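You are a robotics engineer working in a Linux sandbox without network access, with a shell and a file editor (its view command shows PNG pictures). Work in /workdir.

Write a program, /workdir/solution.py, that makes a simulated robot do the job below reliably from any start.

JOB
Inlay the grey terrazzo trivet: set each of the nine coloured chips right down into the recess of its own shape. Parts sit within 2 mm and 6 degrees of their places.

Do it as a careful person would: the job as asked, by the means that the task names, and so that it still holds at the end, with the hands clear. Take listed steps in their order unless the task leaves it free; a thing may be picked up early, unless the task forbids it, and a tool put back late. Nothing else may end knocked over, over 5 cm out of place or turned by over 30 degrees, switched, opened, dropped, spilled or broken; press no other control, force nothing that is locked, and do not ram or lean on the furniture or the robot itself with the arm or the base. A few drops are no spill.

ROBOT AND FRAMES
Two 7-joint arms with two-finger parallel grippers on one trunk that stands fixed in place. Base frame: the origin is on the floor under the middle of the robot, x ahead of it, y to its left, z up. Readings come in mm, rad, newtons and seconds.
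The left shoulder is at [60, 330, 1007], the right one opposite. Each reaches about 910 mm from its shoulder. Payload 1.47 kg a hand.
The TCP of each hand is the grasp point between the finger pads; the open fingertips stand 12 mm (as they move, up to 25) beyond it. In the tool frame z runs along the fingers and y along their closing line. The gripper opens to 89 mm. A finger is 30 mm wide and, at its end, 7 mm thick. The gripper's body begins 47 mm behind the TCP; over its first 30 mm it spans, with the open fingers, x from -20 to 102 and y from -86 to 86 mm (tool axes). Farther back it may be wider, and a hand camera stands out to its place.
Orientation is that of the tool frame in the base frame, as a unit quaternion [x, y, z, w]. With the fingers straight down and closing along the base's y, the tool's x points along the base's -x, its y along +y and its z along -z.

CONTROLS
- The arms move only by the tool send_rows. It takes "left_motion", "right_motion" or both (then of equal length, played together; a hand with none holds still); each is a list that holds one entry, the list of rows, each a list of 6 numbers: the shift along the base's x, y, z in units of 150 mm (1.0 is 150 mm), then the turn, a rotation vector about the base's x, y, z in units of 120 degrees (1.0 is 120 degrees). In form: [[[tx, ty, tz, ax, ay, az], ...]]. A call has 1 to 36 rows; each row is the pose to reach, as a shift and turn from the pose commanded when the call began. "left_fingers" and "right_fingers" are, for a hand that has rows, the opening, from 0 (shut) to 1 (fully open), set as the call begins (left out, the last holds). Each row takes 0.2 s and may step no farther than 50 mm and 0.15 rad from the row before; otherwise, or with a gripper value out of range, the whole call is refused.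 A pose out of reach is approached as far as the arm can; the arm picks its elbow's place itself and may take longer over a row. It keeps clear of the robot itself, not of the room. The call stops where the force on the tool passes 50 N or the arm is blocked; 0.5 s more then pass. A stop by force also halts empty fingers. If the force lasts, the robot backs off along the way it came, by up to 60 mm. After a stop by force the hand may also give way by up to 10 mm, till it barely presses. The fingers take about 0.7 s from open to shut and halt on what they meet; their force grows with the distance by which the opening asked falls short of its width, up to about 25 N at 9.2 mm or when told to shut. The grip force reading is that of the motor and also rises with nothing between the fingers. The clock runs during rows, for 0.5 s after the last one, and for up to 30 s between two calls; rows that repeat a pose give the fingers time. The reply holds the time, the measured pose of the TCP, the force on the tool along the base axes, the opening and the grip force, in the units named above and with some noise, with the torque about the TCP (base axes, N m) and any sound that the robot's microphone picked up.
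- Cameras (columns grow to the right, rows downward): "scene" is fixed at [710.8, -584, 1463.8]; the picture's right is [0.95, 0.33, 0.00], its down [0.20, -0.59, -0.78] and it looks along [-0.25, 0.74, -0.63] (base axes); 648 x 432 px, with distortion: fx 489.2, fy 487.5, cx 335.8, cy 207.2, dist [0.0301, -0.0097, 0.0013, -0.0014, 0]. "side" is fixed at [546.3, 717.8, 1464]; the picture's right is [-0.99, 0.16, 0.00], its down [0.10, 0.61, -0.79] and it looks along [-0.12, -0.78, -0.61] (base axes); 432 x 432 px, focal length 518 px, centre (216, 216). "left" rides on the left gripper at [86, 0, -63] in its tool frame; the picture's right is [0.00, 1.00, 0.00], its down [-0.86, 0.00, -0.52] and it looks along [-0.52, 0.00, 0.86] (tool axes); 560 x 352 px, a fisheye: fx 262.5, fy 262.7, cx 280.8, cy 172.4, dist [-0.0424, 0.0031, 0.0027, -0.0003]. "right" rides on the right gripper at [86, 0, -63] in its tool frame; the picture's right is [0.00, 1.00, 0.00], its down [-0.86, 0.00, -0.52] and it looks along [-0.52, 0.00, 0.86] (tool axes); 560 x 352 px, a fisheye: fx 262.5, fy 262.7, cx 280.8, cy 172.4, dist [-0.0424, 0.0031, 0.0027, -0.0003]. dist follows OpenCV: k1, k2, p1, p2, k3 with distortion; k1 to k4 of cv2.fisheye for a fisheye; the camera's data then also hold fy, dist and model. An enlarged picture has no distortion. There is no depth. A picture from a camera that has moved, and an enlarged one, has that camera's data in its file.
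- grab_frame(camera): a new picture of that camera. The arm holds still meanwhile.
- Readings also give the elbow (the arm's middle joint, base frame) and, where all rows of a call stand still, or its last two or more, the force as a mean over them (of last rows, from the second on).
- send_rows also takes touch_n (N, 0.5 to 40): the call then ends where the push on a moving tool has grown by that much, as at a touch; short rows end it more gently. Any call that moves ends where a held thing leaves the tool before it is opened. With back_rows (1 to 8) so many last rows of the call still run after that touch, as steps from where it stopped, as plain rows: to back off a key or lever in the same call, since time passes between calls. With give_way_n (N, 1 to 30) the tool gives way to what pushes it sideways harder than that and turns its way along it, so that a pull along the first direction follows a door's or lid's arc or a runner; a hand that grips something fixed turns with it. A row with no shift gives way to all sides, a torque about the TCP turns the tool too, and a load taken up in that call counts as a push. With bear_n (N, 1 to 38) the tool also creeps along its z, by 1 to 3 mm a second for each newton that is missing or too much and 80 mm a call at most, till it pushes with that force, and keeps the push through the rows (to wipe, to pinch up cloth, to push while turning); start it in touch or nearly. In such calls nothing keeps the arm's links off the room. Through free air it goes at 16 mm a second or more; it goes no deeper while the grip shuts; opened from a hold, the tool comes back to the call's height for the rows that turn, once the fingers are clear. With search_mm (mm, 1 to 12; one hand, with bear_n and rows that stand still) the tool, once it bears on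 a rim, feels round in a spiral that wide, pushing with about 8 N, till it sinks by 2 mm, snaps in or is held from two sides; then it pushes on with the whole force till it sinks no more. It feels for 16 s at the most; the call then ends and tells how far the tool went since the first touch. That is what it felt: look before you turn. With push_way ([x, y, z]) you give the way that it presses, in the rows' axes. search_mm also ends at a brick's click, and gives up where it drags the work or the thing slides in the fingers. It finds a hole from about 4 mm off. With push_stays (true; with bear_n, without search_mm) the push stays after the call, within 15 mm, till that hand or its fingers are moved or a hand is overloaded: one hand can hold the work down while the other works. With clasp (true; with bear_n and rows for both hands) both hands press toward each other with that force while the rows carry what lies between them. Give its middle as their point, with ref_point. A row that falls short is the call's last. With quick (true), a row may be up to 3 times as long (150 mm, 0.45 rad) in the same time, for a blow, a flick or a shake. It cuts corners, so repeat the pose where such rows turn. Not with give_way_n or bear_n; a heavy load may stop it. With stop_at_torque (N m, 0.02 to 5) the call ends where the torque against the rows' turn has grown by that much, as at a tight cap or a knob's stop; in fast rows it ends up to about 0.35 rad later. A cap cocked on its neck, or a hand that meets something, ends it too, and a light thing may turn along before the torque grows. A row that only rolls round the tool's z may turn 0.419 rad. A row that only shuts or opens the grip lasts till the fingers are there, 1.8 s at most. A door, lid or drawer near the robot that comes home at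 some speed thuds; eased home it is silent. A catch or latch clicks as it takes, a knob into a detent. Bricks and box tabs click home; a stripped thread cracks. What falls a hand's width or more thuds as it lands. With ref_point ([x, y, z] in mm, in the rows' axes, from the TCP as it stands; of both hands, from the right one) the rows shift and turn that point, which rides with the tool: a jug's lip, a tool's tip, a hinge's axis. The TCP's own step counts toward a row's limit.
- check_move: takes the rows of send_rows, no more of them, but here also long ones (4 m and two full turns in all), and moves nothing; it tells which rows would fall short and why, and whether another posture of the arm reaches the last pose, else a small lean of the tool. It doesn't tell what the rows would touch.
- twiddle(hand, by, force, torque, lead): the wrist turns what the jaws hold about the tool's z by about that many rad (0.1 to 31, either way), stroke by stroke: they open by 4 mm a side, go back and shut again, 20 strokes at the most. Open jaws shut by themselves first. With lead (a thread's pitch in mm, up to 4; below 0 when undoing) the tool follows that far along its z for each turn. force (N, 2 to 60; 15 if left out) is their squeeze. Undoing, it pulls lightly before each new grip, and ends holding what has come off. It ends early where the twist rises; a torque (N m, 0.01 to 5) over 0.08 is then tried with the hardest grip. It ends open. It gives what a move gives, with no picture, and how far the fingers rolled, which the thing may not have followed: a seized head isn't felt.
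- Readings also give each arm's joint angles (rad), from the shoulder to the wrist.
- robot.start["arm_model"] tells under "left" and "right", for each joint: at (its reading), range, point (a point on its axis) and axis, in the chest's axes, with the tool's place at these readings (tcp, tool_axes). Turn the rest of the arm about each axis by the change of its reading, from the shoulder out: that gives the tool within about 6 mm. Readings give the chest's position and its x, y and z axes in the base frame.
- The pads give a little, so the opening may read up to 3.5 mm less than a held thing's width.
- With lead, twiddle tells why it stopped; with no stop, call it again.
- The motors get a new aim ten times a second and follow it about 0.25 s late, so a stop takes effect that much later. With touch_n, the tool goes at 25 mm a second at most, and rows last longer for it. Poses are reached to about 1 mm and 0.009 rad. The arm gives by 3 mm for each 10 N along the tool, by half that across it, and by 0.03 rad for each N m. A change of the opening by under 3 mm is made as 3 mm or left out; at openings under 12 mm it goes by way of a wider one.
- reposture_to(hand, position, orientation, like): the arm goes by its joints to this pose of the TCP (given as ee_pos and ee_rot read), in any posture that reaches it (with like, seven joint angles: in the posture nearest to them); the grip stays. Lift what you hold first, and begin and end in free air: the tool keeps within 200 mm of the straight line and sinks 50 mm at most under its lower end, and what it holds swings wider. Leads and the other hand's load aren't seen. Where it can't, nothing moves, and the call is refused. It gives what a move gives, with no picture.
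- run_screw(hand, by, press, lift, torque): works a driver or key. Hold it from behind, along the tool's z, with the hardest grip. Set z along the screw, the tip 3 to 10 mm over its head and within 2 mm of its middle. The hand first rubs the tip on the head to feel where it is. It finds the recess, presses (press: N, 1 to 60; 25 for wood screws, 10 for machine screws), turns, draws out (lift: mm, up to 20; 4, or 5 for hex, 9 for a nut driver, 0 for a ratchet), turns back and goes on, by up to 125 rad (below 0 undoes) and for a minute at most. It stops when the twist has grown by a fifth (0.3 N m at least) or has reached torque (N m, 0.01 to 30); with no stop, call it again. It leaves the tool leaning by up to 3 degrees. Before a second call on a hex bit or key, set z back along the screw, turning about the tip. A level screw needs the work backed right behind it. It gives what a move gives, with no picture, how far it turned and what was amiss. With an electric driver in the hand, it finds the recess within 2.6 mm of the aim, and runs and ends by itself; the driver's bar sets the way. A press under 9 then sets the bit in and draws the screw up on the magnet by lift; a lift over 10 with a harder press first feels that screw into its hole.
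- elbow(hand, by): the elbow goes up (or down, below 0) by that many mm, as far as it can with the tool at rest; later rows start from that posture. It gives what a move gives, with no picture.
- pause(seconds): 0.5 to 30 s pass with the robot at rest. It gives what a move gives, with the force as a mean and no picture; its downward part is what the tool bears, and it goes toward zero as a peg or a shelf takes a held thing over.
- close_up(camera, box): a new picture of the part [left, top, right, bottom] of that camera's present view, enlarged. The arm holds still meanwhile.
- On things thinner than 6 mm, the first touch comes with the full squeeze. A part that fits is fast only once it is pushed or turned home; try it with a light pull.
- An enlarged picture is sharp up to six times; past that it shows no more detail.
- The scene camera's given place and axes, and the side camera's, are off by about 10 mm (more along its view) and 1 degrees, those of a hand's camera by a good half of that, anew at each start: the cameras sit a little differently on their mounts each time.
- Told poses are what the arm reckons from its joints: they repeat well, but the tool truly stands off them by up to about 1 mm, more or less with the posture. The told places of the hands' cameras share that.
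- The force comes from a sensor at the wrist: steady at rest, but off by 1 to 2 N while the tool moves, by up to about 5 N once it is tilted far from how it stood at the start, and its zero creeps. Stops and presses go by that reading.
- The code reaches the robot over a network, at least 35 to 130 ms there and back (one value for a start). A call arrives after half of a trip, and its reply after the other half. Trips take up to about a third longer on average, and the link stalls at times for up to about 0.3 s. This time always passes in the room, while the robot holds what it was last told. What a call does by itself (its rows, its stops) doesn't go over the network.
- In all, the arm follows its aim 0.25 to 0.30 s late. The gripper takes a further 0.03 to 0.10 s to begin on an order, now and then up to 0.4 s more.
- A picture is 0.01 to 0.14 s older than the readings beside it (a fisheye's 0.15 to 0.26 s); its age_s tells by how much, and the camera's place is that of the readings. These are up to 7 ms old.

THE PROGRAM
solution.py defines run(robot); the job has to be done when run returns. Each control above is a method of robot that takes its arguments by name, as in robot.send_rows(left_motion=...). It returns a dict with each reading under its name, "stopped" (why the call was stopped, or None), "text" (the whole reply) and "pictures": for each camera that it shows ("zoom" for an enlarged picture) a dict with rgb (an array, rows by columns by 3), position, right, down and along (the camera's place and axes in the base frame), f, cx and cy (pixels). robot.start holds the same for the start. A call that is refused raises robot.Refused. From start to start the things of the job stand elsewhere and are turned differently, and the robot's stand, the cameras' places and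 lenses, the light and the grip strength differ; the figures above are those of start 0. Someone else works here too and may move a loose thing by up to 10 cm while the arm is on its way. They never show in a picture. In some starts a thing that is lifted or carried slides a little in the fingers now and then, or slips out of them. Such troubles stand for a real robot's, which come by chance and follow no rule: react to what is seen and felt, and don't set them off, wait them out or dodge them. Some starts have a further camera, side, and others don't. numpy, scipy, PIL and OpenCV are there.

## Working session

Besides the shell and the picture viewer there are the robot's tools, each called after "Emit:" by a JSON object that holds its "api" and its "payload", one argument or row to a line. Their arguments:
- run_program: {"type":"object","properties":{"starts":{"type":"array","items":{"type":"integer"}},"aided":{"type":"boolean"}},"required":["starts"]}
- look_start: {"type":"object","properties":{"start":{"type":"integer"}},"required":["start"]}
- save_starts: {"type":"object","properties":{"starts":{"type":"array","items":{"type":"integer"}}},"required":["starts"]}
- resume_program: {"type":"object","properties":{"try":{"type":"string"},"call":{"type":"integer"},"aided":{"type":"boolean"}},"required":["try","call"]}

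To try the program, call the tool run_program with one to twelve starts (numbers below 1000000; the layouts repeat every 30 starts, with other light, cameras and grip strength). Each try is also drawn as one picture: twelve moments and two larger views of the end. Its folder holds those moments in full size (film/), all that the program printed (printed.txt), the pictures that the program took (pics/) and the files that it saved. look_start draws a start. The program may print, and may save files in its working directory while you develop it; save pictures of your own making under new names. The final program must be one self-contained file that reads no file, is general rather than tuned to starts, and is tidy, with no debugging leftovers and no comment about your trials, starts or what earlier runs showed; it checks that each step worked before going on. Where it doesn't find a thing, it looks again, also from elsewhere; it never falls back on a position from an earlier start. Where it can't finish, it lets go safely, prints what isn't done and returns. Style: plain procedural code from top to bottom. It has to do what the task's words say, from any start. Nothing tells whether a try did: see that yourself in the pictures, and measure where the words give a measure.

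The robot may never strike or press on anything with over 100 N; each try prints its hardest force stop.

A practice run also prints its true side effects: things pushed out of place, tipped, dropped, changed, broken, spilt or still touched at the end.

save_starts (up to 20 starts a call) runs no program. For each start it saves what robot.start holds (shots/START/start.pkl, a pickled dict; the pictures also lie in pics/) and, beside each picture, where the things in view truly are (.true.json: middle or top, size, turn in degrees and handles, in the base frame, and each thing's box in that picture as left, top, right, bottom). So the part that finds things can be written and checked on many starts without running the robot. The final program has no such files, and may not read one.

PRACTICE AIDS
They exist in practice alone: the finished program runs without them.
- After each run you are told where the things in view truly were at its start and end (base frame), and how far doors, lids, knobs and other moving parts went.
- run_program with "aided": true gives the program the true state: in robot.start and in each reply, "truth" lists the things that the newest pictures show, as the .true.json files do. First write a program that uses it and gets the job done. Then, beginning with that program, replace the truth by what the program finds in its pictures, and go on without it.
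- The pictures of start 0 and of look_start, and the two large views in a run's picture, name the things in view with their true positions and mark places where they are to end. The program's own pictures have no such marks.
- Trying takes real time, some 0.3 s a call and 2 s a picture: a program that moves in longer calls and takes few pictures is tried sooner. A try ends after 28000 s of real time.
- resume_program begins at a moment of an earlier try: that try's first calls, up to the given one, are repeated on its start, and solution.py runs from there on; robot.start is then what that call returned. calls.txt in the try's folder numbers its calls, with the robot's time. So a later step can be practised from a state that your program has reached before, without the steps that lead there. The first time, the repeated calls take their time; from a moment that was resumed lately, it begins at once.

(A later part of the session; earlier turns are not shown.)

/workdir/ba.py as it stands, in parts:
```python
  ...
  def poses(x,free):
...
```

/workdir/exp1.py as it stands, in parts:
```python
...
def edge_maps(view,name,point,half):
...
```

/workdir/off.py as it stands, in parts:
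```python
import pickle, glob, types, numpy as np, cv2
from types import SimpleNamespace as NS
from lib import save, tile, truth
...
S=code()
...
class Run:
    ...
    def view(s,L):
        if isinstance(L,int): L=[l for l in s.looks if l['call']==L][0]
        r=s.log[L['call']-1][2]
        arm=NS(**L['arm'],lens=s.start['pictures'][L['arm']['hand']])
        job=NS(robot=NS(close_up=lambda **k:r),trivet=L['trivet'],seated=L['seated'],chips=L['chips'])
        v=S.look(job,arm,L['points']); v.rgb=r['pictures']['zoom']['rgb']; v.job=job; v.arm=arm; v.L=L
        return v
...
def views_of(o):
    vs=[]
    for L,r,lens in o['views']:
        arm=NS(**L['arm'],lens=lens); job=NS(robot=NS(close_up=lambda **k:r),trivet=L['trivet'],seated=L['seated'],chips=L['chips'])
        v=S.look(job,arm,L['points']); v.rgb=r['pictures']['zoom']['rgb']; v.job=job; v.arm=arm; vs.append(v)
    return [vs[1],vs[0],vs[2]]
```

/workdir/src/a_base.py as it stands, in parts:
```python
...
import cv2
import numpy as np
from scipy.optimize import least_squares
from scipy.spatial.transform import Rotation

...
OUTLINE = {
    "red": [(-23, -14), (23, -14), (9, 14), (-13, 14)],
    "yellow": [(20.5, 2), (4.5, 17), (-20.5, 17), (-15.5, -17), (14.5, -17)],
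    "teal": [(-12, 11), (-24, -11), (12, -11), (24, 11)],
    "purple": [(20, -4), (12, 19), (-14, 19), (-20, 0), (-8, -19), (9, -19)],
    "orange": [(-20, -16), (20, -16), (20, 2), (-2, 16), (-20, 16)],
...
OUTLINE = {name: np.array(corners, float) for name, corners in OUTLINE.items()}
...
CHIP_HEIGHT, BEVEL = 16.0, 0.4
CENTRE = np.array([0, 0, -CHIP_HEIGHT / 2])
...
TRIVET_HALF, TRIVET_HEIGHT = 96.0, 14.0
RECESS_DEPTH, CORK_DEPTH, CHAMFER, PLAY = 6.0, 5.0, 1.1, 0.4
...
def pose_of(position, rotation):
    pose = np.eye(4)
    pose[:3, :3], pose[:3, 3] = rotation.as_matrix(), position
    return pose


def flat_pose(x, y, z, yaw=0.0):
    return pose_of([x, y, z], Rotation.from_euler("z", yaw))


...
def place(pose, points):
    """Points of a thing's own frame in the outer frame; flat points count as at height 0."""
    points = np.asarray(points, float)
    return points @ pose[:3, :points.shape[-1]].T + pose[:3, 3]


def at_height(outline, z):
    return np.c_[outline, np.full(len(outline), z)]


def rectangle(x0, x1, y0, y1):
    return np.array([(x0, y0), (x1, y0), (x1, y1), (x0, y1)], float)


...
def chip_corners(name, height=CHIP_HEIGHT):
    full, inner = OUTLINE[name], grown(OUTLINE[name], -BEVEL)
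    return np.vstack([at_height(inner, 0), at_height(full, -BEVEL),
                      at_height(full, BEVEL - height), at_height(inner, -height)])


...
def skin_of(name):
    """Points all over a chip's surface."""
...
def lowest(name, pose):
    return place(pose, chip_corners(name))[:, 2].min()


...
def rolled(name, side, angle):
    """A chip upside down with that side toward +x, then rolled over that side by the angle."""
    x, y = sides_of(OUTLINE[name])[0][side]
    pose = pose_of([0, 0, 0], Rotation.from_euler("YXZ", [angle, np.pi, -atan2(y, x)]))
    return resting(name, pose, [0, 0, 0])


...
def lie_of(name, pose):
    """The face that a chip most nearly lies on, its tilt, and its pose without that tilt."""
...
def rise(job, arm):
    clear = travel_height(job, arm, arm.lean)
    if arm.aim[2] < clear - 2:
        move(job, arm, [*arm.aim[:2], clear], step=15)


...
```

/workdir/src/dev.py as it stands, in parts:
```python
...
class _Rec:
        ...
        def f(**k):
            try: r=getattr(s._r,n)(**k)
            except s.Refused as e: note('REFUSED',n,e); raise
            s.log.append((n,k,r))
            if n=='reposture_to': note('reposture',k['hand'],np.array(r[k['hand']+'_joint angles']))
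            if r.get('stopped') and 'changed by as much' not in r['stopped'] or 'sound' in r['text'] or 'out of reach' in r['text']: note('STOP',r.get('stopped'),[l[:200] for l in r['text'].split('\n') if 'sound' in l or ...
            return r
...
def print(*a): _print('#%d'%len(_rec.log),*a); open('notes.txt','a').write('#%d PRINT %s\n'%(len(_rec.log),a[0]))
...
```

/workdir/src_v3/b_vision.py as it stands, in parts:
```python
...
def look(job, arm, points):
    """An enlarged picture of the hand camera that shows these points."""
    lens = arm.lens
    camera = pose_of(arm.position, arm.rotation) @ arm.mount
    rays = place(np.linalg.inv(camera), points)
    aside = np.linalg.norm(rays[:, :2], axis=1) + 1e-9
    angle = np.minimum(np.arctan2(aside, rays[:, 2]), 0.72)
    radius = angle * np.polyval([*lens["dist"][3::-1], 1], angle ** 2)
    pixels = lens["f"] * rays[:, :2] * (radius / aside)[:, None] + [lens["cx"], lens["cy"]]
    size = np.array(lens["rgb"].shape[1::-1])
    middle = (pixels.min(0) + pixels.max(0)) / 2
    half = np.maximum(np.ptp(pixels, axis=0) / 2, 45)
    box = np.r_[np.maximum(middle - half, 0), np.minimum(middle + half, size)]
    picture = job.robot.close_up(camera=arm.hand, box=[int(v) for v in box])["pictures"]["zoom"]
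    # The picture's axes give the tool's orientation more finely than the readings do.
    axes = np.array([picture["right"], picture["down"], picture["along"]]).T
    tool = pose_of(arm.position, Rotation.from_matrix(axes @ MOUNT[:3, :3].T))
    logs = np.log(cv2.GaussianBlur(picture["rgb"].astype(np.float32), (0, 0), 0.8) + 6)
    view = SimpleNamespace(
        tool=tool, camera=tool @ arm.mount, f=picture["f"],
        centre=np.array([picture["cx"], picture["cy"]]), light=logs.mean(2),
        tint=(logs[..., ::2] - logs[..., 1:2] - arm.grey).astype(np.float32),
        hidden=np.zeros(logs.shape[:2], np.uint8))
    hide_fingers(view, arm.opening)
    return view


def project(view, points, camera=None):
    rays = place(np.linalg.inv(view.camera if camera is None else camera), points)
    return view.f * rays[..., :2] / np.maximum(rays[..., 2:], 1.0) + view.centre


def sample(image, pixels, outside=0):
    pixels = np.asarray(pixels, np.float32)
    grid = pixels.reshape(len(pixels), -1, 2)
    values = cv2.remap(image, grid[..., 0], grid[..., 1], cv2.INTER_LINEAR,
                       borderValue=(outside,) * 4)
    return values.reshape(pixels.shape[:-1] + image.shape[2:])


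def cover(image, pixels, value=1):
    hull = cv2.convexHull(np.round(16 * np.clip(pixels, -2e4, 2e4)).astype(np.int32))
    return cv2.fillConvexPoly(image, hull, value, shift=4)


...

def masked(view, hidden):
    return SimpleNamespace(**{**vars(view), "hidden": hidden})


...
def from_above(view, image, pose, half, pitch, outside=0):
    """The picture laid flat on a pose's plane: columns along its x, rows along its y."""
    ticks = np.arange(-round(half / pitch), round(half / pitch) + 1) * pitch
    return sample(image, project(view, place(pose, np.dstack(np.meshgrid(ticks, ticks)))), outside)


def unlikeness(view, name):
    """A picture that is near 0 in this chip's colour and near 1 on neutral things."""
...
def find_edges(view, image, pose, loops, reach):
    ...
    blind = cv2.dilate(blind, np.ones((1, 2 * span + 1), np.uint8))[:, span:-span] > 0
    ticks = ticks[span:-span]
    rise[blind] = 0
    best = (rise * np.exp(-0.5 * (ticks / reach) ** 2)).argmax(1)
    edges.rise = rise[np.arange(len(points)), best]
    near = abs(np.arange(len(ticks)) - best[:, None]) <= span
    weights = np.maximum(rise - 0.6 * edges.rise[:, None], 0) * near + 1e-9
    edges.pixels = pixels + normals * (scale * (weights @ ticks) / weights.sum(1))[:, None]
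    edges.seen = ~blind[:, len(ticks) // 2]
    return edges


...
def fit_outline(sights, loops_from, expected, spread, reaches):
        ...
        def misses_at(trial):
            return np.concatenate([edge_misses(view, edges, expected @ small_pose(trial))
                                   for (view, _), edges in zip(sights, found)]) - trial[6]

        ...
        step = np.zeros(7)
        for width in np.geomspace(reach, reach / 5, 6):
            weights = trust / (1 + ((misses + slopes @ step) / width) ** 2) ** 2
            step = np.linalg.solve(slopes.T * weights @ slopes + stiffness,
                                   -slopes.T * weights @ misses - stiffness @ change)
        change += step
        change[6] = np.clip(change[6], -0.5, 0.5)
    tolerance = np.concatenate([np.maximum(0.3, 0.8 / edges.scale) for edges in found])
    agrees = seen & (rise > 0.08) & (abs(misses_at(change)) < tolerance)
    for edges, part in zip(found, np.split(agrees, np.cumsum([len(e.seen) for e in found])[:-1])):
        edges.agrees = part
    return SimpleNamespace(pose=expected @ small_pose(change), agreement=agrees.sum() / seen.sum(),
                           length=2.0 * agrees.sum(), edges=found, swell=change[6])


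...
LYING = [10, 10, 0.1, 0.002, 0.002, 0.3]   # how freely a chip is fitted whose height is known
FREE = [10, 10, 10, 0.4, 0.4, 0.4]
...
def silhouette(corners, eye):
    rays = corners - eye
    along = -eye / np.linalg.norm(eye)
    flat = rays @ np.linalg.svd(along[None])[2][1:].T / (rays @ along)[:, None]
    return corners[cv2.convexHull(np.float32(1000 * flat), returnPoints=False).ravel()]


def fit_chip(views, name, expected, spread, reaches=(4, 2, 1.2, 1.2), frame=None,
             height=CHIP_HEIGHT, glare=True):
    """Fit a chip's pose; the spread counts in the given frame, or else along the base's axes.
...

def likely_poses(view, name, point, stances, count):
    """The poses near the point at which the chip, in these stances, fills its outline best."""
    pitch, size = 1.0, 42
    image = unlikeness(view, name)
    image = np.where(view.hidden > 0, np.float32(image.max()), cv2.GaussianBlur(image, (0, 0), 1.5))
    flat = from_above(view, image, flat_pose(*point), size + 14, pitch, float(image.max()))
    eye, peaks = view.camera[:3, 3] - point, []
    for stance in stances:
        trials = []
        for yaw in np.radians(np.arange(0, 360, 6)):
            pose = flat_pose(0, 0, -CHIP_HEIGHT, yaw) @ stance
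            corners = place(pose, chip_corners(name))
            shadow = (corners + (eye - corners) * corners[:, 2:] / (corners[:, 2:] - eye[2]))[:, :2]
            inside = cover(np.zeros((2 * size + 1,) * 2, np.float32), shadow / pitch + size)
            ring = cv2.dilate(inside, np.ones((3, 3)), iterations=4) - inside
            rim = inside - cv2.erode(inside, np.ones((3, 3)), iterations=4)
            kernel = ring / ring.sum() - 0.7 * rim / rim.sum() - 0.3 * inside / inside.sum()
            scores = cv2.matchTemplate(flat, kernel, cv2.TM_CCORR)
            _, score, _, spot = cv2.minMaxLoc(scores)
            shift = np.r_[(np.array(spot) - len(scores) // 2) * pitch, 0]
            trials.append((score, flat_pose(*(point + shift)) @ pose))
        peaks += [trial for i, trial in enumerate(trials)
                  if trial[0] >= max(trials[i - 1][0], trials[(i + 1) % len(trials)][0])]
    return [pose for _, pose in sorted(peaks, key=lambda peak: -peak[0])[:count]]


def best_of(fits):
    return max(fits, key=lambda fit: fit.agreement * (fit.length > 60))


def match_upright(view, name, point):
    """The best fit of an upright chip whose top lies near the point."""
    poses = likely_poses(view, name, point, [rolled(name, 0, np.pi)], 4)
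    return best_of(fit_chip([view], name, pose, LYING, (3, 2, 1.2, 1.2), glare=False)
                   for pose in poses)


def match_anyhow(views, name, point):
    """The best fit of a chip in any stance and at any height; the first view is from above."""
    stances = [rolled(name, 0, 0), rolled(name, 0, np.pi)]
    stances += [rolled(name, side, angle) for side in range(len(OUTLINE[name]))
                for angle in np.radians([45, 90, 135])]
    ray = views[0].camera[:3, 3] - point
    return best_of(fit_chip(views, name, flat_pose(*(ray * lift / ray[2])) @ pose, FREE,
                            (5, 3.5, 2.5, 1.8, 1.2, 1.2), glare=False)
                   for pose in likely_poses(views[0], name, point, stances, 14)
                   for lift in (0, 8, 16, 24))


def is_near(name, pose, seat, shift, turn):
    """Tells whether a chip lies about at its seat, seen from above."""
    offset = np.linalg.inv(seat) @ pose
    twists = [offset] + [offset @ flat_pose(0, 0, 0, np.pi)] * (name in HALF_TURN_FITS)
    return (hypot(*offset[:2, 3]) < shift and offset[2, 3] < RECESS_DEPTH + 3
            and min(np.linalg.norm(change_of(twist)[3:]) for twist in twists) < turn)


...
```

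```bash
cd /workdir && cat src/c_plan.py
```

```text
# ---------------------------------------------------------------- choosing grips

GRIP_DEPTH = 9.0                    # the fingertips' lowest corner under a chip's top
LEANS = np.radians([0, 8, -6, 15, -12, 21, 26, 31, 36])
ROLL_FROM, ROLL_TO = np.radians([-16, 63])   # the farthest leans that clear the table
TIP_TO = np.radians(46)             # tipped this far, every chip falls onto its underside
RELAY_COST = 24                     # costs count in degrees of lean
MOST_MISHAPS = 12                   # after so many, a chip is left alone


def grips_at(tips, width, cost, lean):
    """A grip for each hand, from the fingertips' pose in the chip's frame."""
    tool = tips @ flat_pose(0, 0, -fingertip_length(width))
    return [SimpleNamespace(hand=hand, tips=tips, tool=tool, width=width,
                            cost=cost + np.degrees(max(lean, -1.5 * lean))) for hand in SIDE]


def tips_pose(middle, floor, lean):
    """Leaning fingertips whose middle lies at this x and whose lowest corner at this height."""
    return pose_of([middle, 0, floor + FINGER_HALF * abs(sin(lean))], tool_rotation(0, lean))


def pinches_of(name):
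    """Pinches with one pad on a side, the other on a side or corner: frame, width and cost."""
    outline = OUTLINE[name]
    for normal in sides_of(outline)[0]:
        along = np.array([normal[1], -normal[0]])
        depth, across = outline @ normal, outline @ along
        near, far = across[depth > depth.max() - 0.2], across[depth < depth.min() + 0.2]
        low, high = max(near.min(), far.min()), min(near.max(), far.max())
        centre = (low + high) / 2
        if len(far) == 2:
            centre, cost = np.clip(centre / 2, low + 3, high - 3), 0.3 * max(17 - high + low, 0)
        elif low - high < 6:
            squarely = near.min() + 4 < centre < near.max() - 4
            cost = (12 if squarely else 36 + low - high) + 0.5 * abs(centre)
        else:
            continue
        middle = centre * along + (depth.max() + depth.min()) / 2 * normal
        for flip in (0, np.pi)[:3 - len(far)]:
            yield flat_pose(*middle, 0, atan2(along[1], along[0]) + flip), np.ptp(depth), cost


@cache
def upright_grips(name):
    """The grips that hold an upright chip squarely enough to set it in."""
    return [grip for (frame, width, cost), lean in product(pinches_of(name), LEANS)
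            for grip in grips_at(frame @ tips_pose(-17 * sin(lean), -GRIP_DEPTH, lean),
                                 width, cost, lean)]


def rough_grips_at(name, tips, cost, lean):
    """Grips on whatever part of the chip lies between the pads, costed by how well they hold."""
    points = place(np.linalg.inv(tips), skin_of(name))
    between = points[(abs(points[:, 0]) < FINGER_HALF) & (points[:, 2] < 0)]
    if len(between) < 100:
        return []
    low, high = between[:, 1].min(), between[:, 1].max()
    one, other = (between[abs(between[:, 1] - y) < 0.7][:, ::2] for y in (low, high))
    gaps = np.maximum(one.min(0) - other.max(0), other.min(0) - one.max(0))
    skew = np.degrees(np.linalg.norm(np.maximum(gaps + 2, 0)) / (high - low))
    # A wedge that only meets the very ends of the pads would be squeezed out.
    deep, shallow = sorted((one[:, 1].min(), other[:, 1].min()))
    cost += 4 * max(9 + shallow, 0) + 15 * max(7 + deep, 0)
    cost += 1.5 * skew + 0.5 * abs(place(np.linalg.inv(tips), CENTRE)[0]) + 0.3 * (high - low)
    return grips_at(tips @ flat_pose(0, (low + high) / 2, 0), high - low, cost, lean)


def rough_grips(name, pose):
    """Grips from above for a chip that lies anyhow."""
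    centre, top = place(pose, CENTRE), place(pose, chip_corners(name))[:, 2].max()
    ways = np.vstack([at_height(sides_of(OUTLINE[name])[0], 0), [0, 0, 1]]) @ pose[:3, :3].T
    grips = []
    for way, flip, lean, depth, shift in product(
            ways[abs(ways[:, 2]) < 0.72], (-0.5, 0.5), LEANS[[0, 3, 7]],
            (4.5, 7, 10, 14, 19), (0, -7, 7)):
        frame = flat_pose(*centre[:2], 0, atan2(way[1], way[0]) + flip * np.pi)
        tips = frame @ tips_pose(shift - 17 * sin(lean), top - depth, lean)
        grips += rough_grips_at(name, np.linalg.inv(pose) @ tips, 40 * abs(way[2]), lean)
    return grips


@cache
def rolling_grips(name):
    """Grips to roll an upside-down chip onto a side or, less surely, onto a corner.

    The pads end just before the part that will come down.
    """
    outline, grips = OUTLINE[name], []
    for side, turn, floor in product(range(len(outline)), (0, -0.5, 0.5), (3, 7)):
        pose = flat_pose(0, 0, 0, turn * np.pi) @ rolled(name, side, 0)
        back = place(pose, chip_corners(name))[:, 0].max()
        tips = tips_pose(back - 1 - FINGER_HALF * cos(ROLL_FROM), floor, ROLL_FROM)
        length = np.linalg.norm(outline[side] - outline[(side + 1) % len(outline)])
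        cost = 30 if turn else 2 * max(26 - length, 0)
        grips += rough_grips_at(name, np.linalg.inv(pose) @ tips, cost, ROLL_FROM)
    return grips


@cache
def tipping_grips(name, side):
    """Grips on the two faces of a chip that stands on this side, high enough to tip it over."""
    pose, grips = rolled(name, side, np.pi / 2), []
    top = place(pose, chip_corners(name))[:, 2].max()
    for flip, depth, shift in product((-0.5, 0.5), (7.5, 11, 15), (0, -7, 7)):
        if top - depth > 14:
            tips = flat_pose(0, shift, 0, flip * np.pi) @ tips_pose(0, top - depth, 0)
            grips += rough_grips_at(name, np.linalg.inv(pose) @ tips, 0, 0)
    return grips


def pressing_grips(pose):
    """The closed fingertips on the middle of a flat chip's upper face."""
    top = np.linalg.inv(pose) @ flat_pose(*place(pose, CENTRE) - CENTRE)
    return [grip for yaw, lean in product(np.radians(np.arange(0, 360, 30)), LEANS)
            for grip in grips_at(top @ flat_pose(0, 0, 0, yaw)
                                 @ tips_pose(-11 * np.sign(lean), 0, lean), 0, 0, lean)]


def neighbours(job, name, point, radius):
    """For the trivet and each other chip, the points on it within this radius of the point."""
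    ticks = np.linspace(-TRIVET_HALF, TRIVET_HALF, 65)
    parts = [place(job.trivet, np.dstack(np.meshgrid(ticks, ticks)).reshape(-1, 2))]
    parts += [place(pose, skin_of(other)) for other, pose in job.chips.items()
              if other != name and apart(pose[:2, 3], point) < radius + 30]
    return [part[np.linalg.norm(part[:, :2] - point[:2], axis=1) < radius] for part in parts]


def obstacles(job, name, point):
    return np.vstack(neighbours(job, name, point, 100))


def room_at(job, name, point):
    """The level distance from a point to the nearest other part, where that is near at all."""
    return np.linalg.norm(obstacles(job, name, point)[:, :2] - point[:2], axis=1).min(initial=40)


def fingers_fit(job, grip, pose, near, gap):
    """Tells whether both fingers, with this gap between them and the chip, clear all else."""
    tips = pose @ grip.tips
    floor = tips[2, 3] - FINGER_HALF * abs(tips[2, 0])
    x, y, z = place(np.linalg.inv(tips), near[near[:, 2] > floor - 1]).T
    outer = grip.width / 2 + gap + FINGER_THICK + 3 + np.clip(-1.2 * (z + 16), 0, 45)
    hit = (abs(x) < FINGER_HALF + 3) & (abs(y) < outer) & (z < 1.5)
    return floor > table_height(job) + 2 and not hit.any()


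def usable(job, name, pose, grips):
    """Those of the grips that can be made and left with the chip at this pose."""
    near = obstacles(job, name, pose[:3, 3])
    for grip in grips:
        tool = pose @ grip.tool
        if (can_reach(grip.hand, tool[:3, 3] + [0, 0, 25], *tool_angles(tool))
                and fingers_fit(job, grip, pose, near, 3.5)):
            yield grip


def ranked(job, name, grips):
    """Copies of the grips, the best first; those like one that has failed cost more."""
    grips = [SimpleNamespace(**vars(grip)) for grip in grips]
    for grip, (tips, penalty) in product(grips, job.failed[name]):
        if tips[:3, 1] @ grip.tips[:3, 1] > 0.95:
            grip.cost += penalty * (2 if abs(tips - grip.tips).max() < 2 else 1)
    return sorted(grips, key=lambda grip: grip.cost)


def free_spots(job, name):
    """The best points of the table with room for this chip, each with its cost."""
    spots = [(np.r_[spot, table_height(job)], cost) for spot, cost in job.spots
             if room_at(job, name, spot) > 33]
    return sorted(spots, key=lambda spot: spot[1])[:12]


def new_step(name, grip, target, cost, ending):
    """A step ends with the chip set "in", set "down", tipped "over" or slid "clear"."""
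    return SimpleNamespace(name=name, grip=grip, target=target, cost=cost, ending=ending)


def inlay_steps(job, name):
    seat = seat_pose(job, name)
    if any(apart(pose[:2, 3], seat[:2, 3]) < 52 for other, pose in job.chips.items()
           if other != name and other not in job.seated):
        return
    for turn in (0, np.pi) if name in HALF_TURN_FITS else (0,):
        target = seat @ flat_pose(0, 0, 0, turn)
        for grip in usable(job, name, target, ranked(job, name, upright_grips(name))):
            yield new_step(name, grip, target, grip.cost, "in")


def rolling_steps(job, name):
    for spot, cost in free_spots(job, name):
        for grip in ranked(job, name, rolling_grips(name)):
            if spot[1] * SIDE[grip.hand] > 0:
                tool = pose_of(spot, tool_rotation(yaw_at_turn(grip.hand, spot, np.pi), ROLL_TO))
                target = resting(name, tool @ np.linalg.inv(grip.tool), spot)
                if any(usable(job, name, target, [grip])):
                    yield new_step(name, grip, target, grip.cost / 2 + cost, "down")


def tipping_steps(job, name, side):
    """The chip is tipped toward the shoulder, and so stood a little beyond its spot."""
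    for spot, cost in free_spots(job, name):
        hand = "left" if spot[1] > 0 else "right"
        yaw = bearing(hand, spot) + np.pi
        target = flat_pose(*spot, yaw) @ flat_pose(-15, 0, 0) @ rolled(name, side, np.pi / 2)
        tipped, near = tipping(name, target, TIP_TO) @ target, obstacles(job, name, spot)
        for grip in usable(job, name, target, ranked(job, name, tipping_grips(name, side))):
            if grip.hand == hand and fingers_fit(job, grip, tipped, near, 3.5):
                yield new_step(name, grip, target, grip.cost / 2 + cost, "over")


def sliding_steps(job, name):
    """Steps that slide a hemmed-in chip to more room, but never toward the bench's edge."""
    pose = job.chips[name]
    grips = list(usable(job, name, pose, ranked(job, name, pressing_grips(pose))))
    for way in np.radians(np.arange(0, 360, 15)):
        target = flat_pose(20 * cos(way), 20 * sin(way), 0) @ pose
        gain = room_at(job, name, target[:3, 3]) - room_at(job, name, pose[:3, 3])
        if gain > 8 and target[0, 3] > min(pose[0, 3] - 1, job.strip[0] + 50):
            for grip in islice(usable(job, name, target, grips), 1):
                yield new_step(name, grip, target, 2 * RELAY_COST + grip.cost / 2 - gain, "clear")


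def finishing_steps(job, name, face):
    """The steps, best first, that set an upright chip in, or turn a tumbled one onward."""
    if face == UPRIGHT:
        steps = inlay_steps(job, name)
    elif face == UPSIDE_DOWN:
        steps = rolling_steps(job, name)
    else:
        steps = tipping_steps(job, name, face - FIRST_SIDE)
    return sorted(steps, key=lambda step: step.cost)


def first_possible(job, name, pose, steps):
    """The first of the steps whose grip can be made with the chip at this pose."""
    grip = next(usable(job, name, pose, [step.grip for step in steps]), None)
    return next((step for step in steps if step.grip is grip), None)


def relay_steps(job, name, finishes):
    """The steps that take a chip to a free spot, costed with the finishing step from there."""
    pose = job.chips[name]
    face, tilt, level = lie_of(name, pose)
    askew = tilt > 0.01 or lowest(name, pose) > table_height(job) + 1
    square = upright_grips(name) if tilt < 0.01 and face == UPRIGHT else []
    fetches = list(usable(job, name, pose, ranked(job, name, square)))
    if not fetches:
        fetches = list(usable(job, name, pose, ranked(job, name, rough_grips(name, pose))))
        if not askew and (face == UPRIGHT or face == UPSIDE_DOWN and not fetches):
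            yield from sliding_steps(job, name)
    for (spot, cost), yaw in product(free_spots(job, name), np.radians(np.arange(0, 360, 15))):
        turn = flat_pose(0, 0, 0, yaw)
        target, settled = resting(name, turn @ pose, spot), resting(name, turn @ level, spot)
        fetch = next(usable(job, name, target, fetches[:60]), None)
        finish = fetch and first_possible(job, name, settled, finishes)
        if finish or fetch and askew:
            cost += RELAY_COST + 0.4 * fetch.cost + apart(pose[:2, 3], spot) / 60
            yield new_step(name, fetch, target, cost + (finish.cost if finish else 100), "down")


def plan_chip(job, name, relay):
    """The cheapest next step for a chip: a finishing one or, as a relay, one to a free spot."""
    pose = job.chips[name]
    face, tilt, _ = lie_of(name, pose)
    finishes = finishing_steps(job, name, face)
    # The hand lies low and far out when it grips to roll, so that is done at a free spot only.
    at_spot = any(apart(place(pose, CENTRE), spot) < 8 for spot, _ in job.spots)
    ready = tilt < 0.01 and (face != UPSIDE_DOWN or at_spot)
    direct = ready and first_possible(job, name, pose, finishes)
    steps = [direct] if direct else []
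    if relay and not (direct and direct.cost <= RELAY_COST):
        steps += relay_steps(job, name, finishes)
    return min(steps, key=lambda step: step.cost, default=None)


def next_step(job):
    """Chips that lie astray come first, then those that go straight in, then the rest."""
    loose = [name for name in job.chips
             if name not in job.seated and len(job.failed[name]) < MOST_MISHAPS]
    astray = [name for name in loose if not lies_ready(job, name, job.chips[name])]
    for names, relay in ((astray, True), (loose, False), (loose, True)):
        steps = [step for step in (plan_chip(job, name, relay) for name in names)
                 if step and (relay or step.cost <= RELAY_COST)]
        if steps:
            return min(steps, key=lambda one: one.cost + RELAY_COST * (one.grip.hand != job.hand))
    return None


def note_spots(job):
    """The table is bare between the chips on either side of the trivet; the middle is safest."""
    for side in SIDE.values():
        points = np.array([place(pose, CENTRE)[:2] for pose in job.chips.values()
                           if (pose[1, 3] - job.trivet[1, 3]) * side > 0]).reshape(-1, 2)
        for point, share in product(points, (0.1, 0.5, 0.9)):
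            spot = points.mean(0) + share * (point - points.mean(0))
            if all(apart(spot, other) > 18 for other, _ in job.spots):
                job.spots.append((spot, apart(spot, points.mean(0)) / 10))
```

```bash
cd /workdir && ./final.sh && cp -r src src_v4 && ls st | cut -d_ -f1 | sort | uniq -c && cat t16.py && sed -n 232,256p src/b_vision.py
```

```text
unused top: []
undefined: set() lines 1596
     99 black
     26 blue
     43 green
     35 orange
     40 pink
     21 purple
     46 red
     69 teal
     24 yellow
from off import *
import time,sys
O=[o for o in pickle.load(open('studies.pkl','rb')) if o['name']=='black']
# hand-read middles in the top view (pixels of 140) for the hard cases
px={9:(66,69),21:(59,62),28:(73,79),50:(77,52),70:(63,62),77:(81,46),44:(77,77),34:(57,80),40:(68,62),19:(70,62)}
ims=[];T={}
for i,p in px.items():
    o=O[i]; vs=views_of(o); v=vs[0]; best=[]
    top=v.job.trivet[2,3]
    for z in (top+2,top+16):
        ray=v.camera[:3,:3]@np.r_[(np.array(p)*4-v.centre)/v.f,1]; c=v.camera[:3,3]+ray*(z-v.camera[2,3])/ray[2]
        for st in (S.rolled('black',0,np.pi),S.rolled('black',0,0)):
            for yaw in np.radians(np.arange(0,360,10)):
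                pose=S.flat_pose(c[0],c[1],z-16,yaw)@st
                f=S.fit_chip(vs,'black',pose,S.LYING,(4,3,2,1.2,1.2),glare=False); best.append((f.agreement,f.pose))
    best.sort(key=lambda b:-b[0]); pose=best[0][1]
    g=[S.fit_chip(vs,'black',pose,S.FREE,(2,1.2,1.2),glare=gl) for gl in (False,True)]
    lp=S.likely_poses(v,'black',o['point'],[S.rolled('black',0,0),S.rolled('black',0,np.pi)],4)
    print(i,o['rest'],'|',[round(b[0],2) for b in best[:4]],show(pose),[round(f.agreement,2) for f in g],(pose[:2,3]-o['point'][:2]).round(),[show(p)[:4:1] for p in lp[:2]],flush=True)
    T[i]=g[0].pose
    for w,e in zip(vs,g[0].edges):
        c=S.project(w,S.place(pose,S.CENTRE)).astype(int).clip(130,430); w.rgb=np.uint8(255*(w.rgb/255)**.6); ims.append(draw(w,[e])[c[1]-130:c[1]+130,c[0]-130:c[0]+130])
save('a',tile(ims,6)); pickle.dump(T,open('blacktruth.pkl','wb'))
    for name in PATTERN:
        cover(pattern, place(recess_pose(name), OUTLINE[name])[:, :2] / pitch + size,
              TINT[name if name in job.seated else "cork"])
    tint = cv2.GaussianBlur(view.tint, (0, 0), 1.5) * (view.hidden == 0)[..., None]
    best = (-1.0, None)
    for z in heights:
        for yaw in yaws:
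            plane = flat_pose(middle[0], middle[1], z, yaw)
            flat = from_above(view, tint, plane, half + size * pitch, pitch)
            flat += np.random.default_rng(0).normal(0, 0.03, flat.shape).astype(np.float32)
            scores = cv2.matchTemplate(flat, pattern, cv2.TM_CCOEFF_NORMED)
            _, score, _, spot = cv2.minMaxLoc(scores)
            if score > best[0]:
                best = (score, plane @ flat_pose(*(np.array(spot) - len(scores) // 2) * pitch, 0))
    return best


def look_from(job, arm, point, distance, half, turn=180, lean=31):
    """A picture of a square about the point; the default angles, in degrees, look straight down."""
    yaw, lean = yaw_at_turn(arm.hand, point, np.radians(turn)), np.radians(lean)
    ahead = tool_rotation(yaw, lean).apply(place(MOUNT, [0, 0, distance]))
    travel(job, arm, np.asarray(point) - ahead, yaw, lean, FULL_OPENING)
    return look(job, arm, square_about(point, half))
```

```bash
cd /workdir && cat t14.py && python3 - <<'EOF'
import re
a=open('src/b_vision.py').read()
a=a.replace('''        hidden=np.zeros(logs.shape[:2], np.uint8))
    hide_fingers''','''        hidden=np.zeros(logs.shape[:2], np.uint8), heights=np.zeros(logs.shape[:2], np.float32))
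    hide_fingers''')
a=a.replace('''def masked(view, hidden):''','''def note_heights(job, view, name):
    """Mark how high each ray meets the trivet or another chip; what lies lower is not seen."""
    square = TRIVET_HALF * rectangle(-1, 1, -1, 1)
    parts = [(job.trivet, square, TRIVET_HEIGHT)]
    parts += [(pose, OUTLINE[of], CHIP_HEIGHT) for of, pose in job.chips.items() if of != name]
    layers = [place(pose, at_height(outline, z)) for pose, outline, height in parts
              for z in np.arange(-height, 1, 2)]
    for layer in sorted(layers, key=lambda layer: layer[:, 2].min()):
        cover(view.heights, project(view, layer), layer[:, 2].min())
    return view


def masked(view, hidden):''')
a=a.replace('''    edges.seen = ~blind[:, len(ticks) // 2]
''','''    edges.seen = ~blind[:, len(ticks) // 2]
    edges.seen &= place(pose, points)[:, 2] > sample(view.heights, pixels) - 2
''')
old=a[a.index('def likely_poses('):a.index('def best_of(')]
new='''def edge_maps(view, name, point, half):
    """How clearly the chip's colour ends at each mm about the point, for 36 ways outward."""
    pitch, plane = 0.5, flat_pose(*point)
    flat = from_above(view, unlikeness(view, name), plane, half, pitch)
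    shown = cv2.dilate(from_above(view, view.hidden, plane, half, pitch, 1), np.ones((7, 7))) == 0
    ys, xs = np.mgrid[-16:17, -16:17] * pitch
    rises = []
    for way in np.radians(np.arange(0, 180, 10)):
        out, along = xs * cos(way) + ys * sin(way), ys * cos(way) - xs * sin(way)
        kernel = out * np.exp(-0.5 * ((out / 0.5) ** 2 + (along / 3.5) ** 2))
        rises.append(cv2.filter2D(flat, -1, 2 * kernel / abs(kernel).sum()) * shown)
    rises = np.vstack([rises, np.negative(rises)])
    maps = np.tanh(rises / 0.2) * (rises / (rises.max(0) + 1e-3)) ** 2
    maps = np.maximum(maps, -0.6 * maps * (name == "black"))   # a shadow may be darker still
    disc = cv2.getStructuringElement(cv2.MORPH_ELLIPSE, (7, 7))
    return np.array([cv2.dilate(layer, disc)[::2, ::2] for layer in maps])


def likely_poses(view, name, point, stances, window, lifts):
    """Poses near the point, best first, at which the chip's outline lies on edges of its colour."""
    size = 42
    maps = sliding_window_view(edge_maps(view, name, point, size + window),
                               (2 * window + 1,) * 2, (1, 2))
    eye, peaks = view.camera[:3, 3] - point, []

    def match(pose, lift):
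        corners = place(pose, chip_corners(name)) + eye * lift / eye[2]
        rim = silhouette(corners, eye)
        rim = (rim + (eye - rim) * rim[:, 2:] / (rim[:, 2:] - eye[2]))[:, :2]
        sides = np.roll(rim, -1, 0) - rim
        run = np.r_[0, np.cumsum(np.linalg.norm(sides, axis=1))]
        at = np.interp(np.arange(48) * run[-1] / 48, run, np.arange(len(run)))
        side = at.astype(int)
        x, y = np.round(rim[side] + (at - side)[:, None] * sides[side] + size).astype(int).T
        outward = sides[side, ::-1] * [1, -1]
        outward *= np.sign((outward * (rim[side] - rim.mean(0))).sum(1))[:, None]
        ways = np.round(np.degrees(np.arctan2(outward[:, 1], outward[:, 0])) / 10).astype(int)
        _, score, _, spot = cv2.minMaxLoc(maps[ways, y, x].mean(0))
        return score, flat_pose(*point + np.r_[np.array(spot) - window, 0]) @ pose

    for stance in stances:
        trials = [max((match(flat_pose(0, 0, -CHIP_HEIGHT, yaw) @ stance, lift) for lift in lifts),
                      key=itemgetter(0)) for yaw in np.radians(np.arange(0, 360, 6))]
        peaks += [trial for i, trial in enumerate(trials)
                  if trial[0] >= max(trials[i - 1][0], trials[(i + 1) % len(trials)][0])]
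    return [pose for _, pose in sorted(peaks, key=itemgetter(0), reverse=True)]


'''
a=a.replace(old,new)
a=a.replace('''[rolled(name, 0, np.pi)], 4)
    return best_of(fit_chip([view], name, pose, LYING, (3, 2, 1.2, 1.2), glare=False)
                   for pose in poses)''','''[rolled(name, 0, np.pi)], 14, [0])
    return best_of(fit_chip([view], name, pose, LYING, (3, 2, 1.2, 1.2), glare=False)
                   for pose in poses[:4])''')
old=a[a.index('def match_anyhow('):a.index('def is_near(')]
new='''def is_possible(job, name, pose):
    """Tells whether a chip could lie so, without being sunk in the table or the trivet."""
    skin = place(np.linalg.inv(job.trivet) @ pose, skin_of(name))
    over_trivet = abs(skin[:, :2]).max(1) < TRIVET_HALF - 4
    return (skin[:, 2] > -np.where(over_trivet, RECESS_DEPTH, TRIVET_HEIGHT) - 3).all()


def anyhow_fits(job, views, name, point):
    stances = [rolled(name, 0, 0), rolled(name, 0, np.pi)]
    stances += [rolled(name, side, angle) for side in range(len(OUTLINE[name]))
                for angle in np.radians([45, 90, 135])]
    fits = []
    for pose in likely_poses(views[0], name, point, stances, 32, (0, 14))[:12]:
        ray = views[0].camera[:3, 3] - place(pose, CENTRE)
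        fits += [fit_chip(views, name, flat_pose(*(ray * lift / ray[2])) @ pose, FREE,
                          (4, 2.5, 1.8, 1.2, 1.2), glare=name == "black") for lift in (0, 7, 14, 23)]
    return fits


def match_anyhow(job, views, name, point):
    """The best fit of a chip in any stance and at any height; the first view is from above."""
    return best_of(anyhow_fits(job, views, name, point))


'''
a=a.replace(old,new)
a=a.replace('''    agrees = seen & (rise > 0.08) & (abs(misses_at(change)) < tolerance)
''','''    agrees = seen & (rise > 0.08) & (abs(misses_at(change)) < tolerance)
    note_m = misses_at(change)[seen], rise[seen]
''').replace("edges=found, swell=change[6])","edges=found, swell=change[6], m=note_m)")
open('src/b_vision.py','w').write(a)
a=open('src/a_base.py').read()
a=a.replace("from types import","from operator import itemgetter\nfrom types import").replace("import numpy as np\n","import numpy as np\nfrom numpy.lib.stride_tricks import sliding_window_view\n")
open('src/a_base.py','w').write(a)
EOF
cat > t17.py <<'EOF'
# store all candidate fits of each study
from off import *
import sys,time,os
part,n=int(sys.argv[1]),int(sys.argv[2]); out=sys.argv[3]; os.makedirs(out,exist_ok=True)
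files=sorted(sum((glob.glob(g) for g in sys.argv[4:]),[]))[part::n]
for fn in files:
    o=pickle.load(open(fn,'rb')); vs=views_of(o); job=vs[0].job; name=o['name']; t=time.time()
    for v in vs: S.note_heights(job,v,name)
    fits=S.anyhow_fits(job,vs,name,o['point'])
    R=[dict(pose=f.pose,ag=f.agreement,len=f.length,m=getattr(f,'m',None),swell=f.swell,ok=S.is_possible(job,name,f.pose)) for f in fits]
    pickle.dump(dict(fits=R,trivet=job.trivet,t=time.time()-t,**{k:o[k] for k in o if k!='views'}),open(out+'/'+os.path.basename(fn),'wb'))
EOF
export OMP_NUM_THREADS=1 OPENBLAS_NUM_THREADS=1; (python3 t17.py 0 2 sf 'st/*.pkl' > /tmp/a0 2>&1 &) ; (python3 t17.py 1 2 sf 'st/*.pkl' > /tmp/a1 2>&1 &) ; sleep 60; ls sf | wc -l; cat /tmp/a0 /tmp/a1
```

```text
from off import *
import sys
res=[]
for d in sorted(sum((glob.glob(g) for g in sys.argv[1:]),[])):
    R=Run(d); prev=None
    for L in R.looks:
        first=L['by'][0]=='hover' or L['by'][0]=='pick' and not(prev and prev['by'][0] in('pick','hover') and prev['step'] is L['step'])
        prev=L
        if not first and L['by'][0]!='pick': continue
        name=L['step'].name; pose=L['chips'][name]; v=R.view(L); w=S.look_at_chip(v.job,v.arm,name)
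        if (v.hidden==w.hidden).all(): continue
        if first: a,b=S.fit_lying(v,name,pose),S.fit_lying(w,name,pose)
        else: a,b=[S.fit_chip([x],name,pose,[3,3,.05,.001,.001,.02],(3,2,1.2,1.2)) for x in (v,w)]
        res.append([a.agreement,b.agreement])
        o=lambda f:np.array(show(np.linalg.inv(pose)@f.pose))[[0,1,3]]
        if abs(a.agreement-b.agreement)>0.07 or 0.2<b.agreement<0.75: print(d[5:],L['call'],'hover' if first else 'grip',name,round(a.agreement,2),a.length,o(a),'->',round(b.agreement,2),b.length,o(b),flush=True)
print(len(res),np.mean(res,0))
36
```

```bash
cd /workdir && sleep 560; ls sf | wc -l; cat /tmp/a0 /tmp/a1
```

```text
403
```

```bash
cd /workdir && cat > t18.py <<'EOF'
from off import *
import sys
def fine(f,w=0.2):
    if f['m'] is None: return 0
    m,r=f['m']; return ((r>0.08)*np.exp(-0.5*(m/w)**2)).mean()
def best(R): 
    R=[f for f in R if f['ok']]
    return max(R,key=lambda f:f['ag']*(f['len']>60)) if R else None
if __name__=='__main__':
  cnt=0
  for fn in sorted(glob.glob(sys.argv[1])):
    o=pickle.load(open(fn,'rb')); name=o['name']; f=best(o['fits']); oa=float(o['rest'].split()[-2]); tab=o['trivet'][2,3]-14
    if f is None: print(fn[3:-4],'none',oa); continue
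    old=S.pose_of(o['old'][:3],S.Rotation.from_euler('ZYX',o['old'][3:],degrees=True))
    d=S.place(old,S.skin_of(name))[:,None]-S.place(f['pose'],S.skin_of(name)[::3])[None]; d=np.linalg.norm(d,axis=2).min(0).max()
    face,tilt,_=S.lie_of(name,f['pose'])
    same=d<4 and (old[:3,2]@f['pose'][:3,2]>.9)
    if same and oa>0.55 and f['ag']>0.7 or oa<0.5 and f['ag']<0.45: cnt+=1; continue
    print(fn[3:-4],'old',oa,'new %.2f'%f['ag'],f['len'],'same' if same else 'DIFF %.0f'%d,'face',face,round(np.degrees(tilt)),'low %.1f'%(S.lowest(name,f['pose'])-tab),(f['pose'][:2,3]-o['point'][:2]).round(),'fine %.2f'%fine(f))
  print(cnt,'unremarkable')
EOF
python3 t18.py 'sf/*.pkl'
```

```text
black_012_start2_0567 old 0.46 new 0.76 236.0 DIFF 17 face 0 1 low 7.4 [-0.  2.] fine 0.69
black_013_start5_0151 old 0.62 new 0.63 288.0 same face 0 3 low 13.3 [ 4. 16.] fine 0.54
black_017_start41_0057 old 0.44 new 0.79 364.0 DIFF 23 face 0 2 low 0.1 [ 3. 25.] fine 0.67
black_017_start41_0064 old 0.68 new 0.70 316.0 same face 0 3 low -0.7 [-1.  8.] fine 0.57
black_020_start10_0550 old 0.49 new 0.71 290.0 DIFF 12 face 0 0 low 0.4 [-8. -6.] fine 0.66
black_020_start10_0559 old 0.27 new 0.45 176.0 DIFF 30 face 0 6 low 7.4 [ -3. -14.] fine 0.40
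black_020_start10_0672 old 0.34 new 0.79 324.0 DIFF 9 face 0 0 low 0.2 [-6. 11.] fine 0.68
black_020_start10_0702 old 0.37 new 0.85 350.0 DIFF 10 face 0 1 low 0.1 [-20.  14.] fine 0.76
black_020_start13_0418 old 0.59 new 0.67 274.0 same face 0 4 low -0.8 [7. 3.] fine 0.53
black_020_start16_0340 old 0.5 new 0.93 402.0 DIFF 8 face 0 2 low 0.1 [-8. -9.] fine 0.78
black_020_start17_0115 old 0.27 new 0.77 352.0 DIFF 16 face 1 0 low 13.8 [ 17. -14.] fine 0.67
black_020_start17_0129 old 0.47 new 0.49 80.0 DIFF 30 face 0 22 low 5.9 [ 12. -28.] fine 0.42
black_020_start17_1059 old 0.33 new 0.76 368.0 DIFF 36 face 1 1 low 13.6 [  7. -14.] fine 0.62
black_020_start18_0197 old 0.25 new 0.78 382.0 DIFF 26 face 0 0 low 14.4 [29.  2.] fine 0.64
black_020_start18_1062 old 0.25 new 0.73 338.0 DIFF 14 face 0 2 low 14.0 [ 6. 22.] fine 0.66
blue_013_start5_0274 old 0.68 new 0.67 350.0 same face 0 34 low -0.2 [ 6. -1.] fine 0.55
blue_015_start66_0121 old 0.75 new 0.70 342.0 same face 0 4 low -1.1 [ 4. 10.] fine 0.60
blue_020_start19_0251 old 0.76 new 0.60 298.0 same face 5 4 low -0.8 [3. 1.] fine 0.51
green_012_start2_0292 old 0.22 new 0.93 110.0 DIFF 20 face 0 3 low 7.6 [-11.  13.] fine 0.79
green_012_start2_0313 old 0.24 new 0.89 98.0 DIFF 36 face 0 4 low 7.3 [ 21. -13.] fine 0.76
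green_012_start2_0330 old 0.19 new 0.91 98.0 DIFF 48 face 0 2 low 7.6 [-17.  19.] fine 0.85
green_013_start4_0985 old 0.64 new 0.69 314.0 same face 4 3 low 13.7 [ 1. -4.] fine 0.57
orange_017_start5_0287 old 0.27 new 0.86 204.0 DIFF 28 face 0 2 low -0.8 [ -0. -17.] fine 0.76
orange_017_start5_0294 old 0.29 new 0.84 212.0 DIFF 39 face 0 2 low -0.7 [-22.  27.] fine 0.75
pink_013_start9_0292 old 0.65 new 0.66 348.0 DIFF 2 face 6 2 low 12.5 [  4. -10.] fine 0.56
pink_014_start47_0075 old 0.55 new 0.83 298.0 DIFF 6 face 0 2 low 7.4 [ 7. -5.] fine 0.71
pink_015_start66_0259 old 0.63 new 0.68 304.0 same face 0 16 low 7.5 [9. 7.] fine 0.55
pink_015_start66_0300 old 0.67 new 0.64 298.0 same face 0 3 low 13.6 [6. 6.] fine 0.53
pink_017_start32_0362 old 0.69 new 0.69 324.0 same face 0 2 low 13.4 [-1.  9.] fine 0.57
pink_017_start9_0112 old 0.68 new 0.68 318.0 same face 0 5 low 12.3 [8. 0.] fine 0.57
pink_018_start109_0080 old 0.59 new 0.60 286.0 DIFF 2 face 1 4 low -1.0 [-3. 14.] fine 0.51
pink_018_start109_0112 old 0.58 new 0.76 214.0 DIFF 7 face 0 1 low 8.2 [ 9. -4.] fine 0.70
pink_020_start16_0070 old 0.67 new 0.68 334.0 same face 1 14 low 8.7 [ 5. -6.] fine 0.56
pink_020_start17_0357 old 0.66 new 0.66 324.0 same face 0 4 low -0.3 [ 8. -5.] fine 0.58
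purple_017_start41_0254 old 0.66 new 0.66 312.0 same face 1 1 low 0.2 [-4. -5.] fine 0.54
red_013_start5_0111 old 0.83 new 0.68 318.0 same face 0 1 low -0.5 [ 1. -0.] fine 0.59
red_013_start9_0408 old 0.73 new 0.61 318.0 same face 2 2 low 0.1 [3. 8.] fine 0.51
teal_019_start0_0380 old 0.67 new 0.66 316.0 DIFF 6 face 0 9 low 0.4 [-0. -1.] fine 0.58
teal_020_start19_0383 old 0.69 new 0.70 306.0 same face 0 3 low -0.6 [-2. -5.] fine 0.62
yellow_017_start63_0442 old 0.59 new 0.60 282.0 same face 0 3 low 13.6 [-1. -1.] fine 0.50
yellow_018_start102_0151 old 0.58 new 0.58 272.0 same face 0 1 low 0.6 [ 2. -9.] fine 0.53
yellow_020_start17_0790 old 0.65 new 0.61 286.0 same face 0 5 low -0.9 [-4.  4.] fine 0.54
361 unremarkable
```

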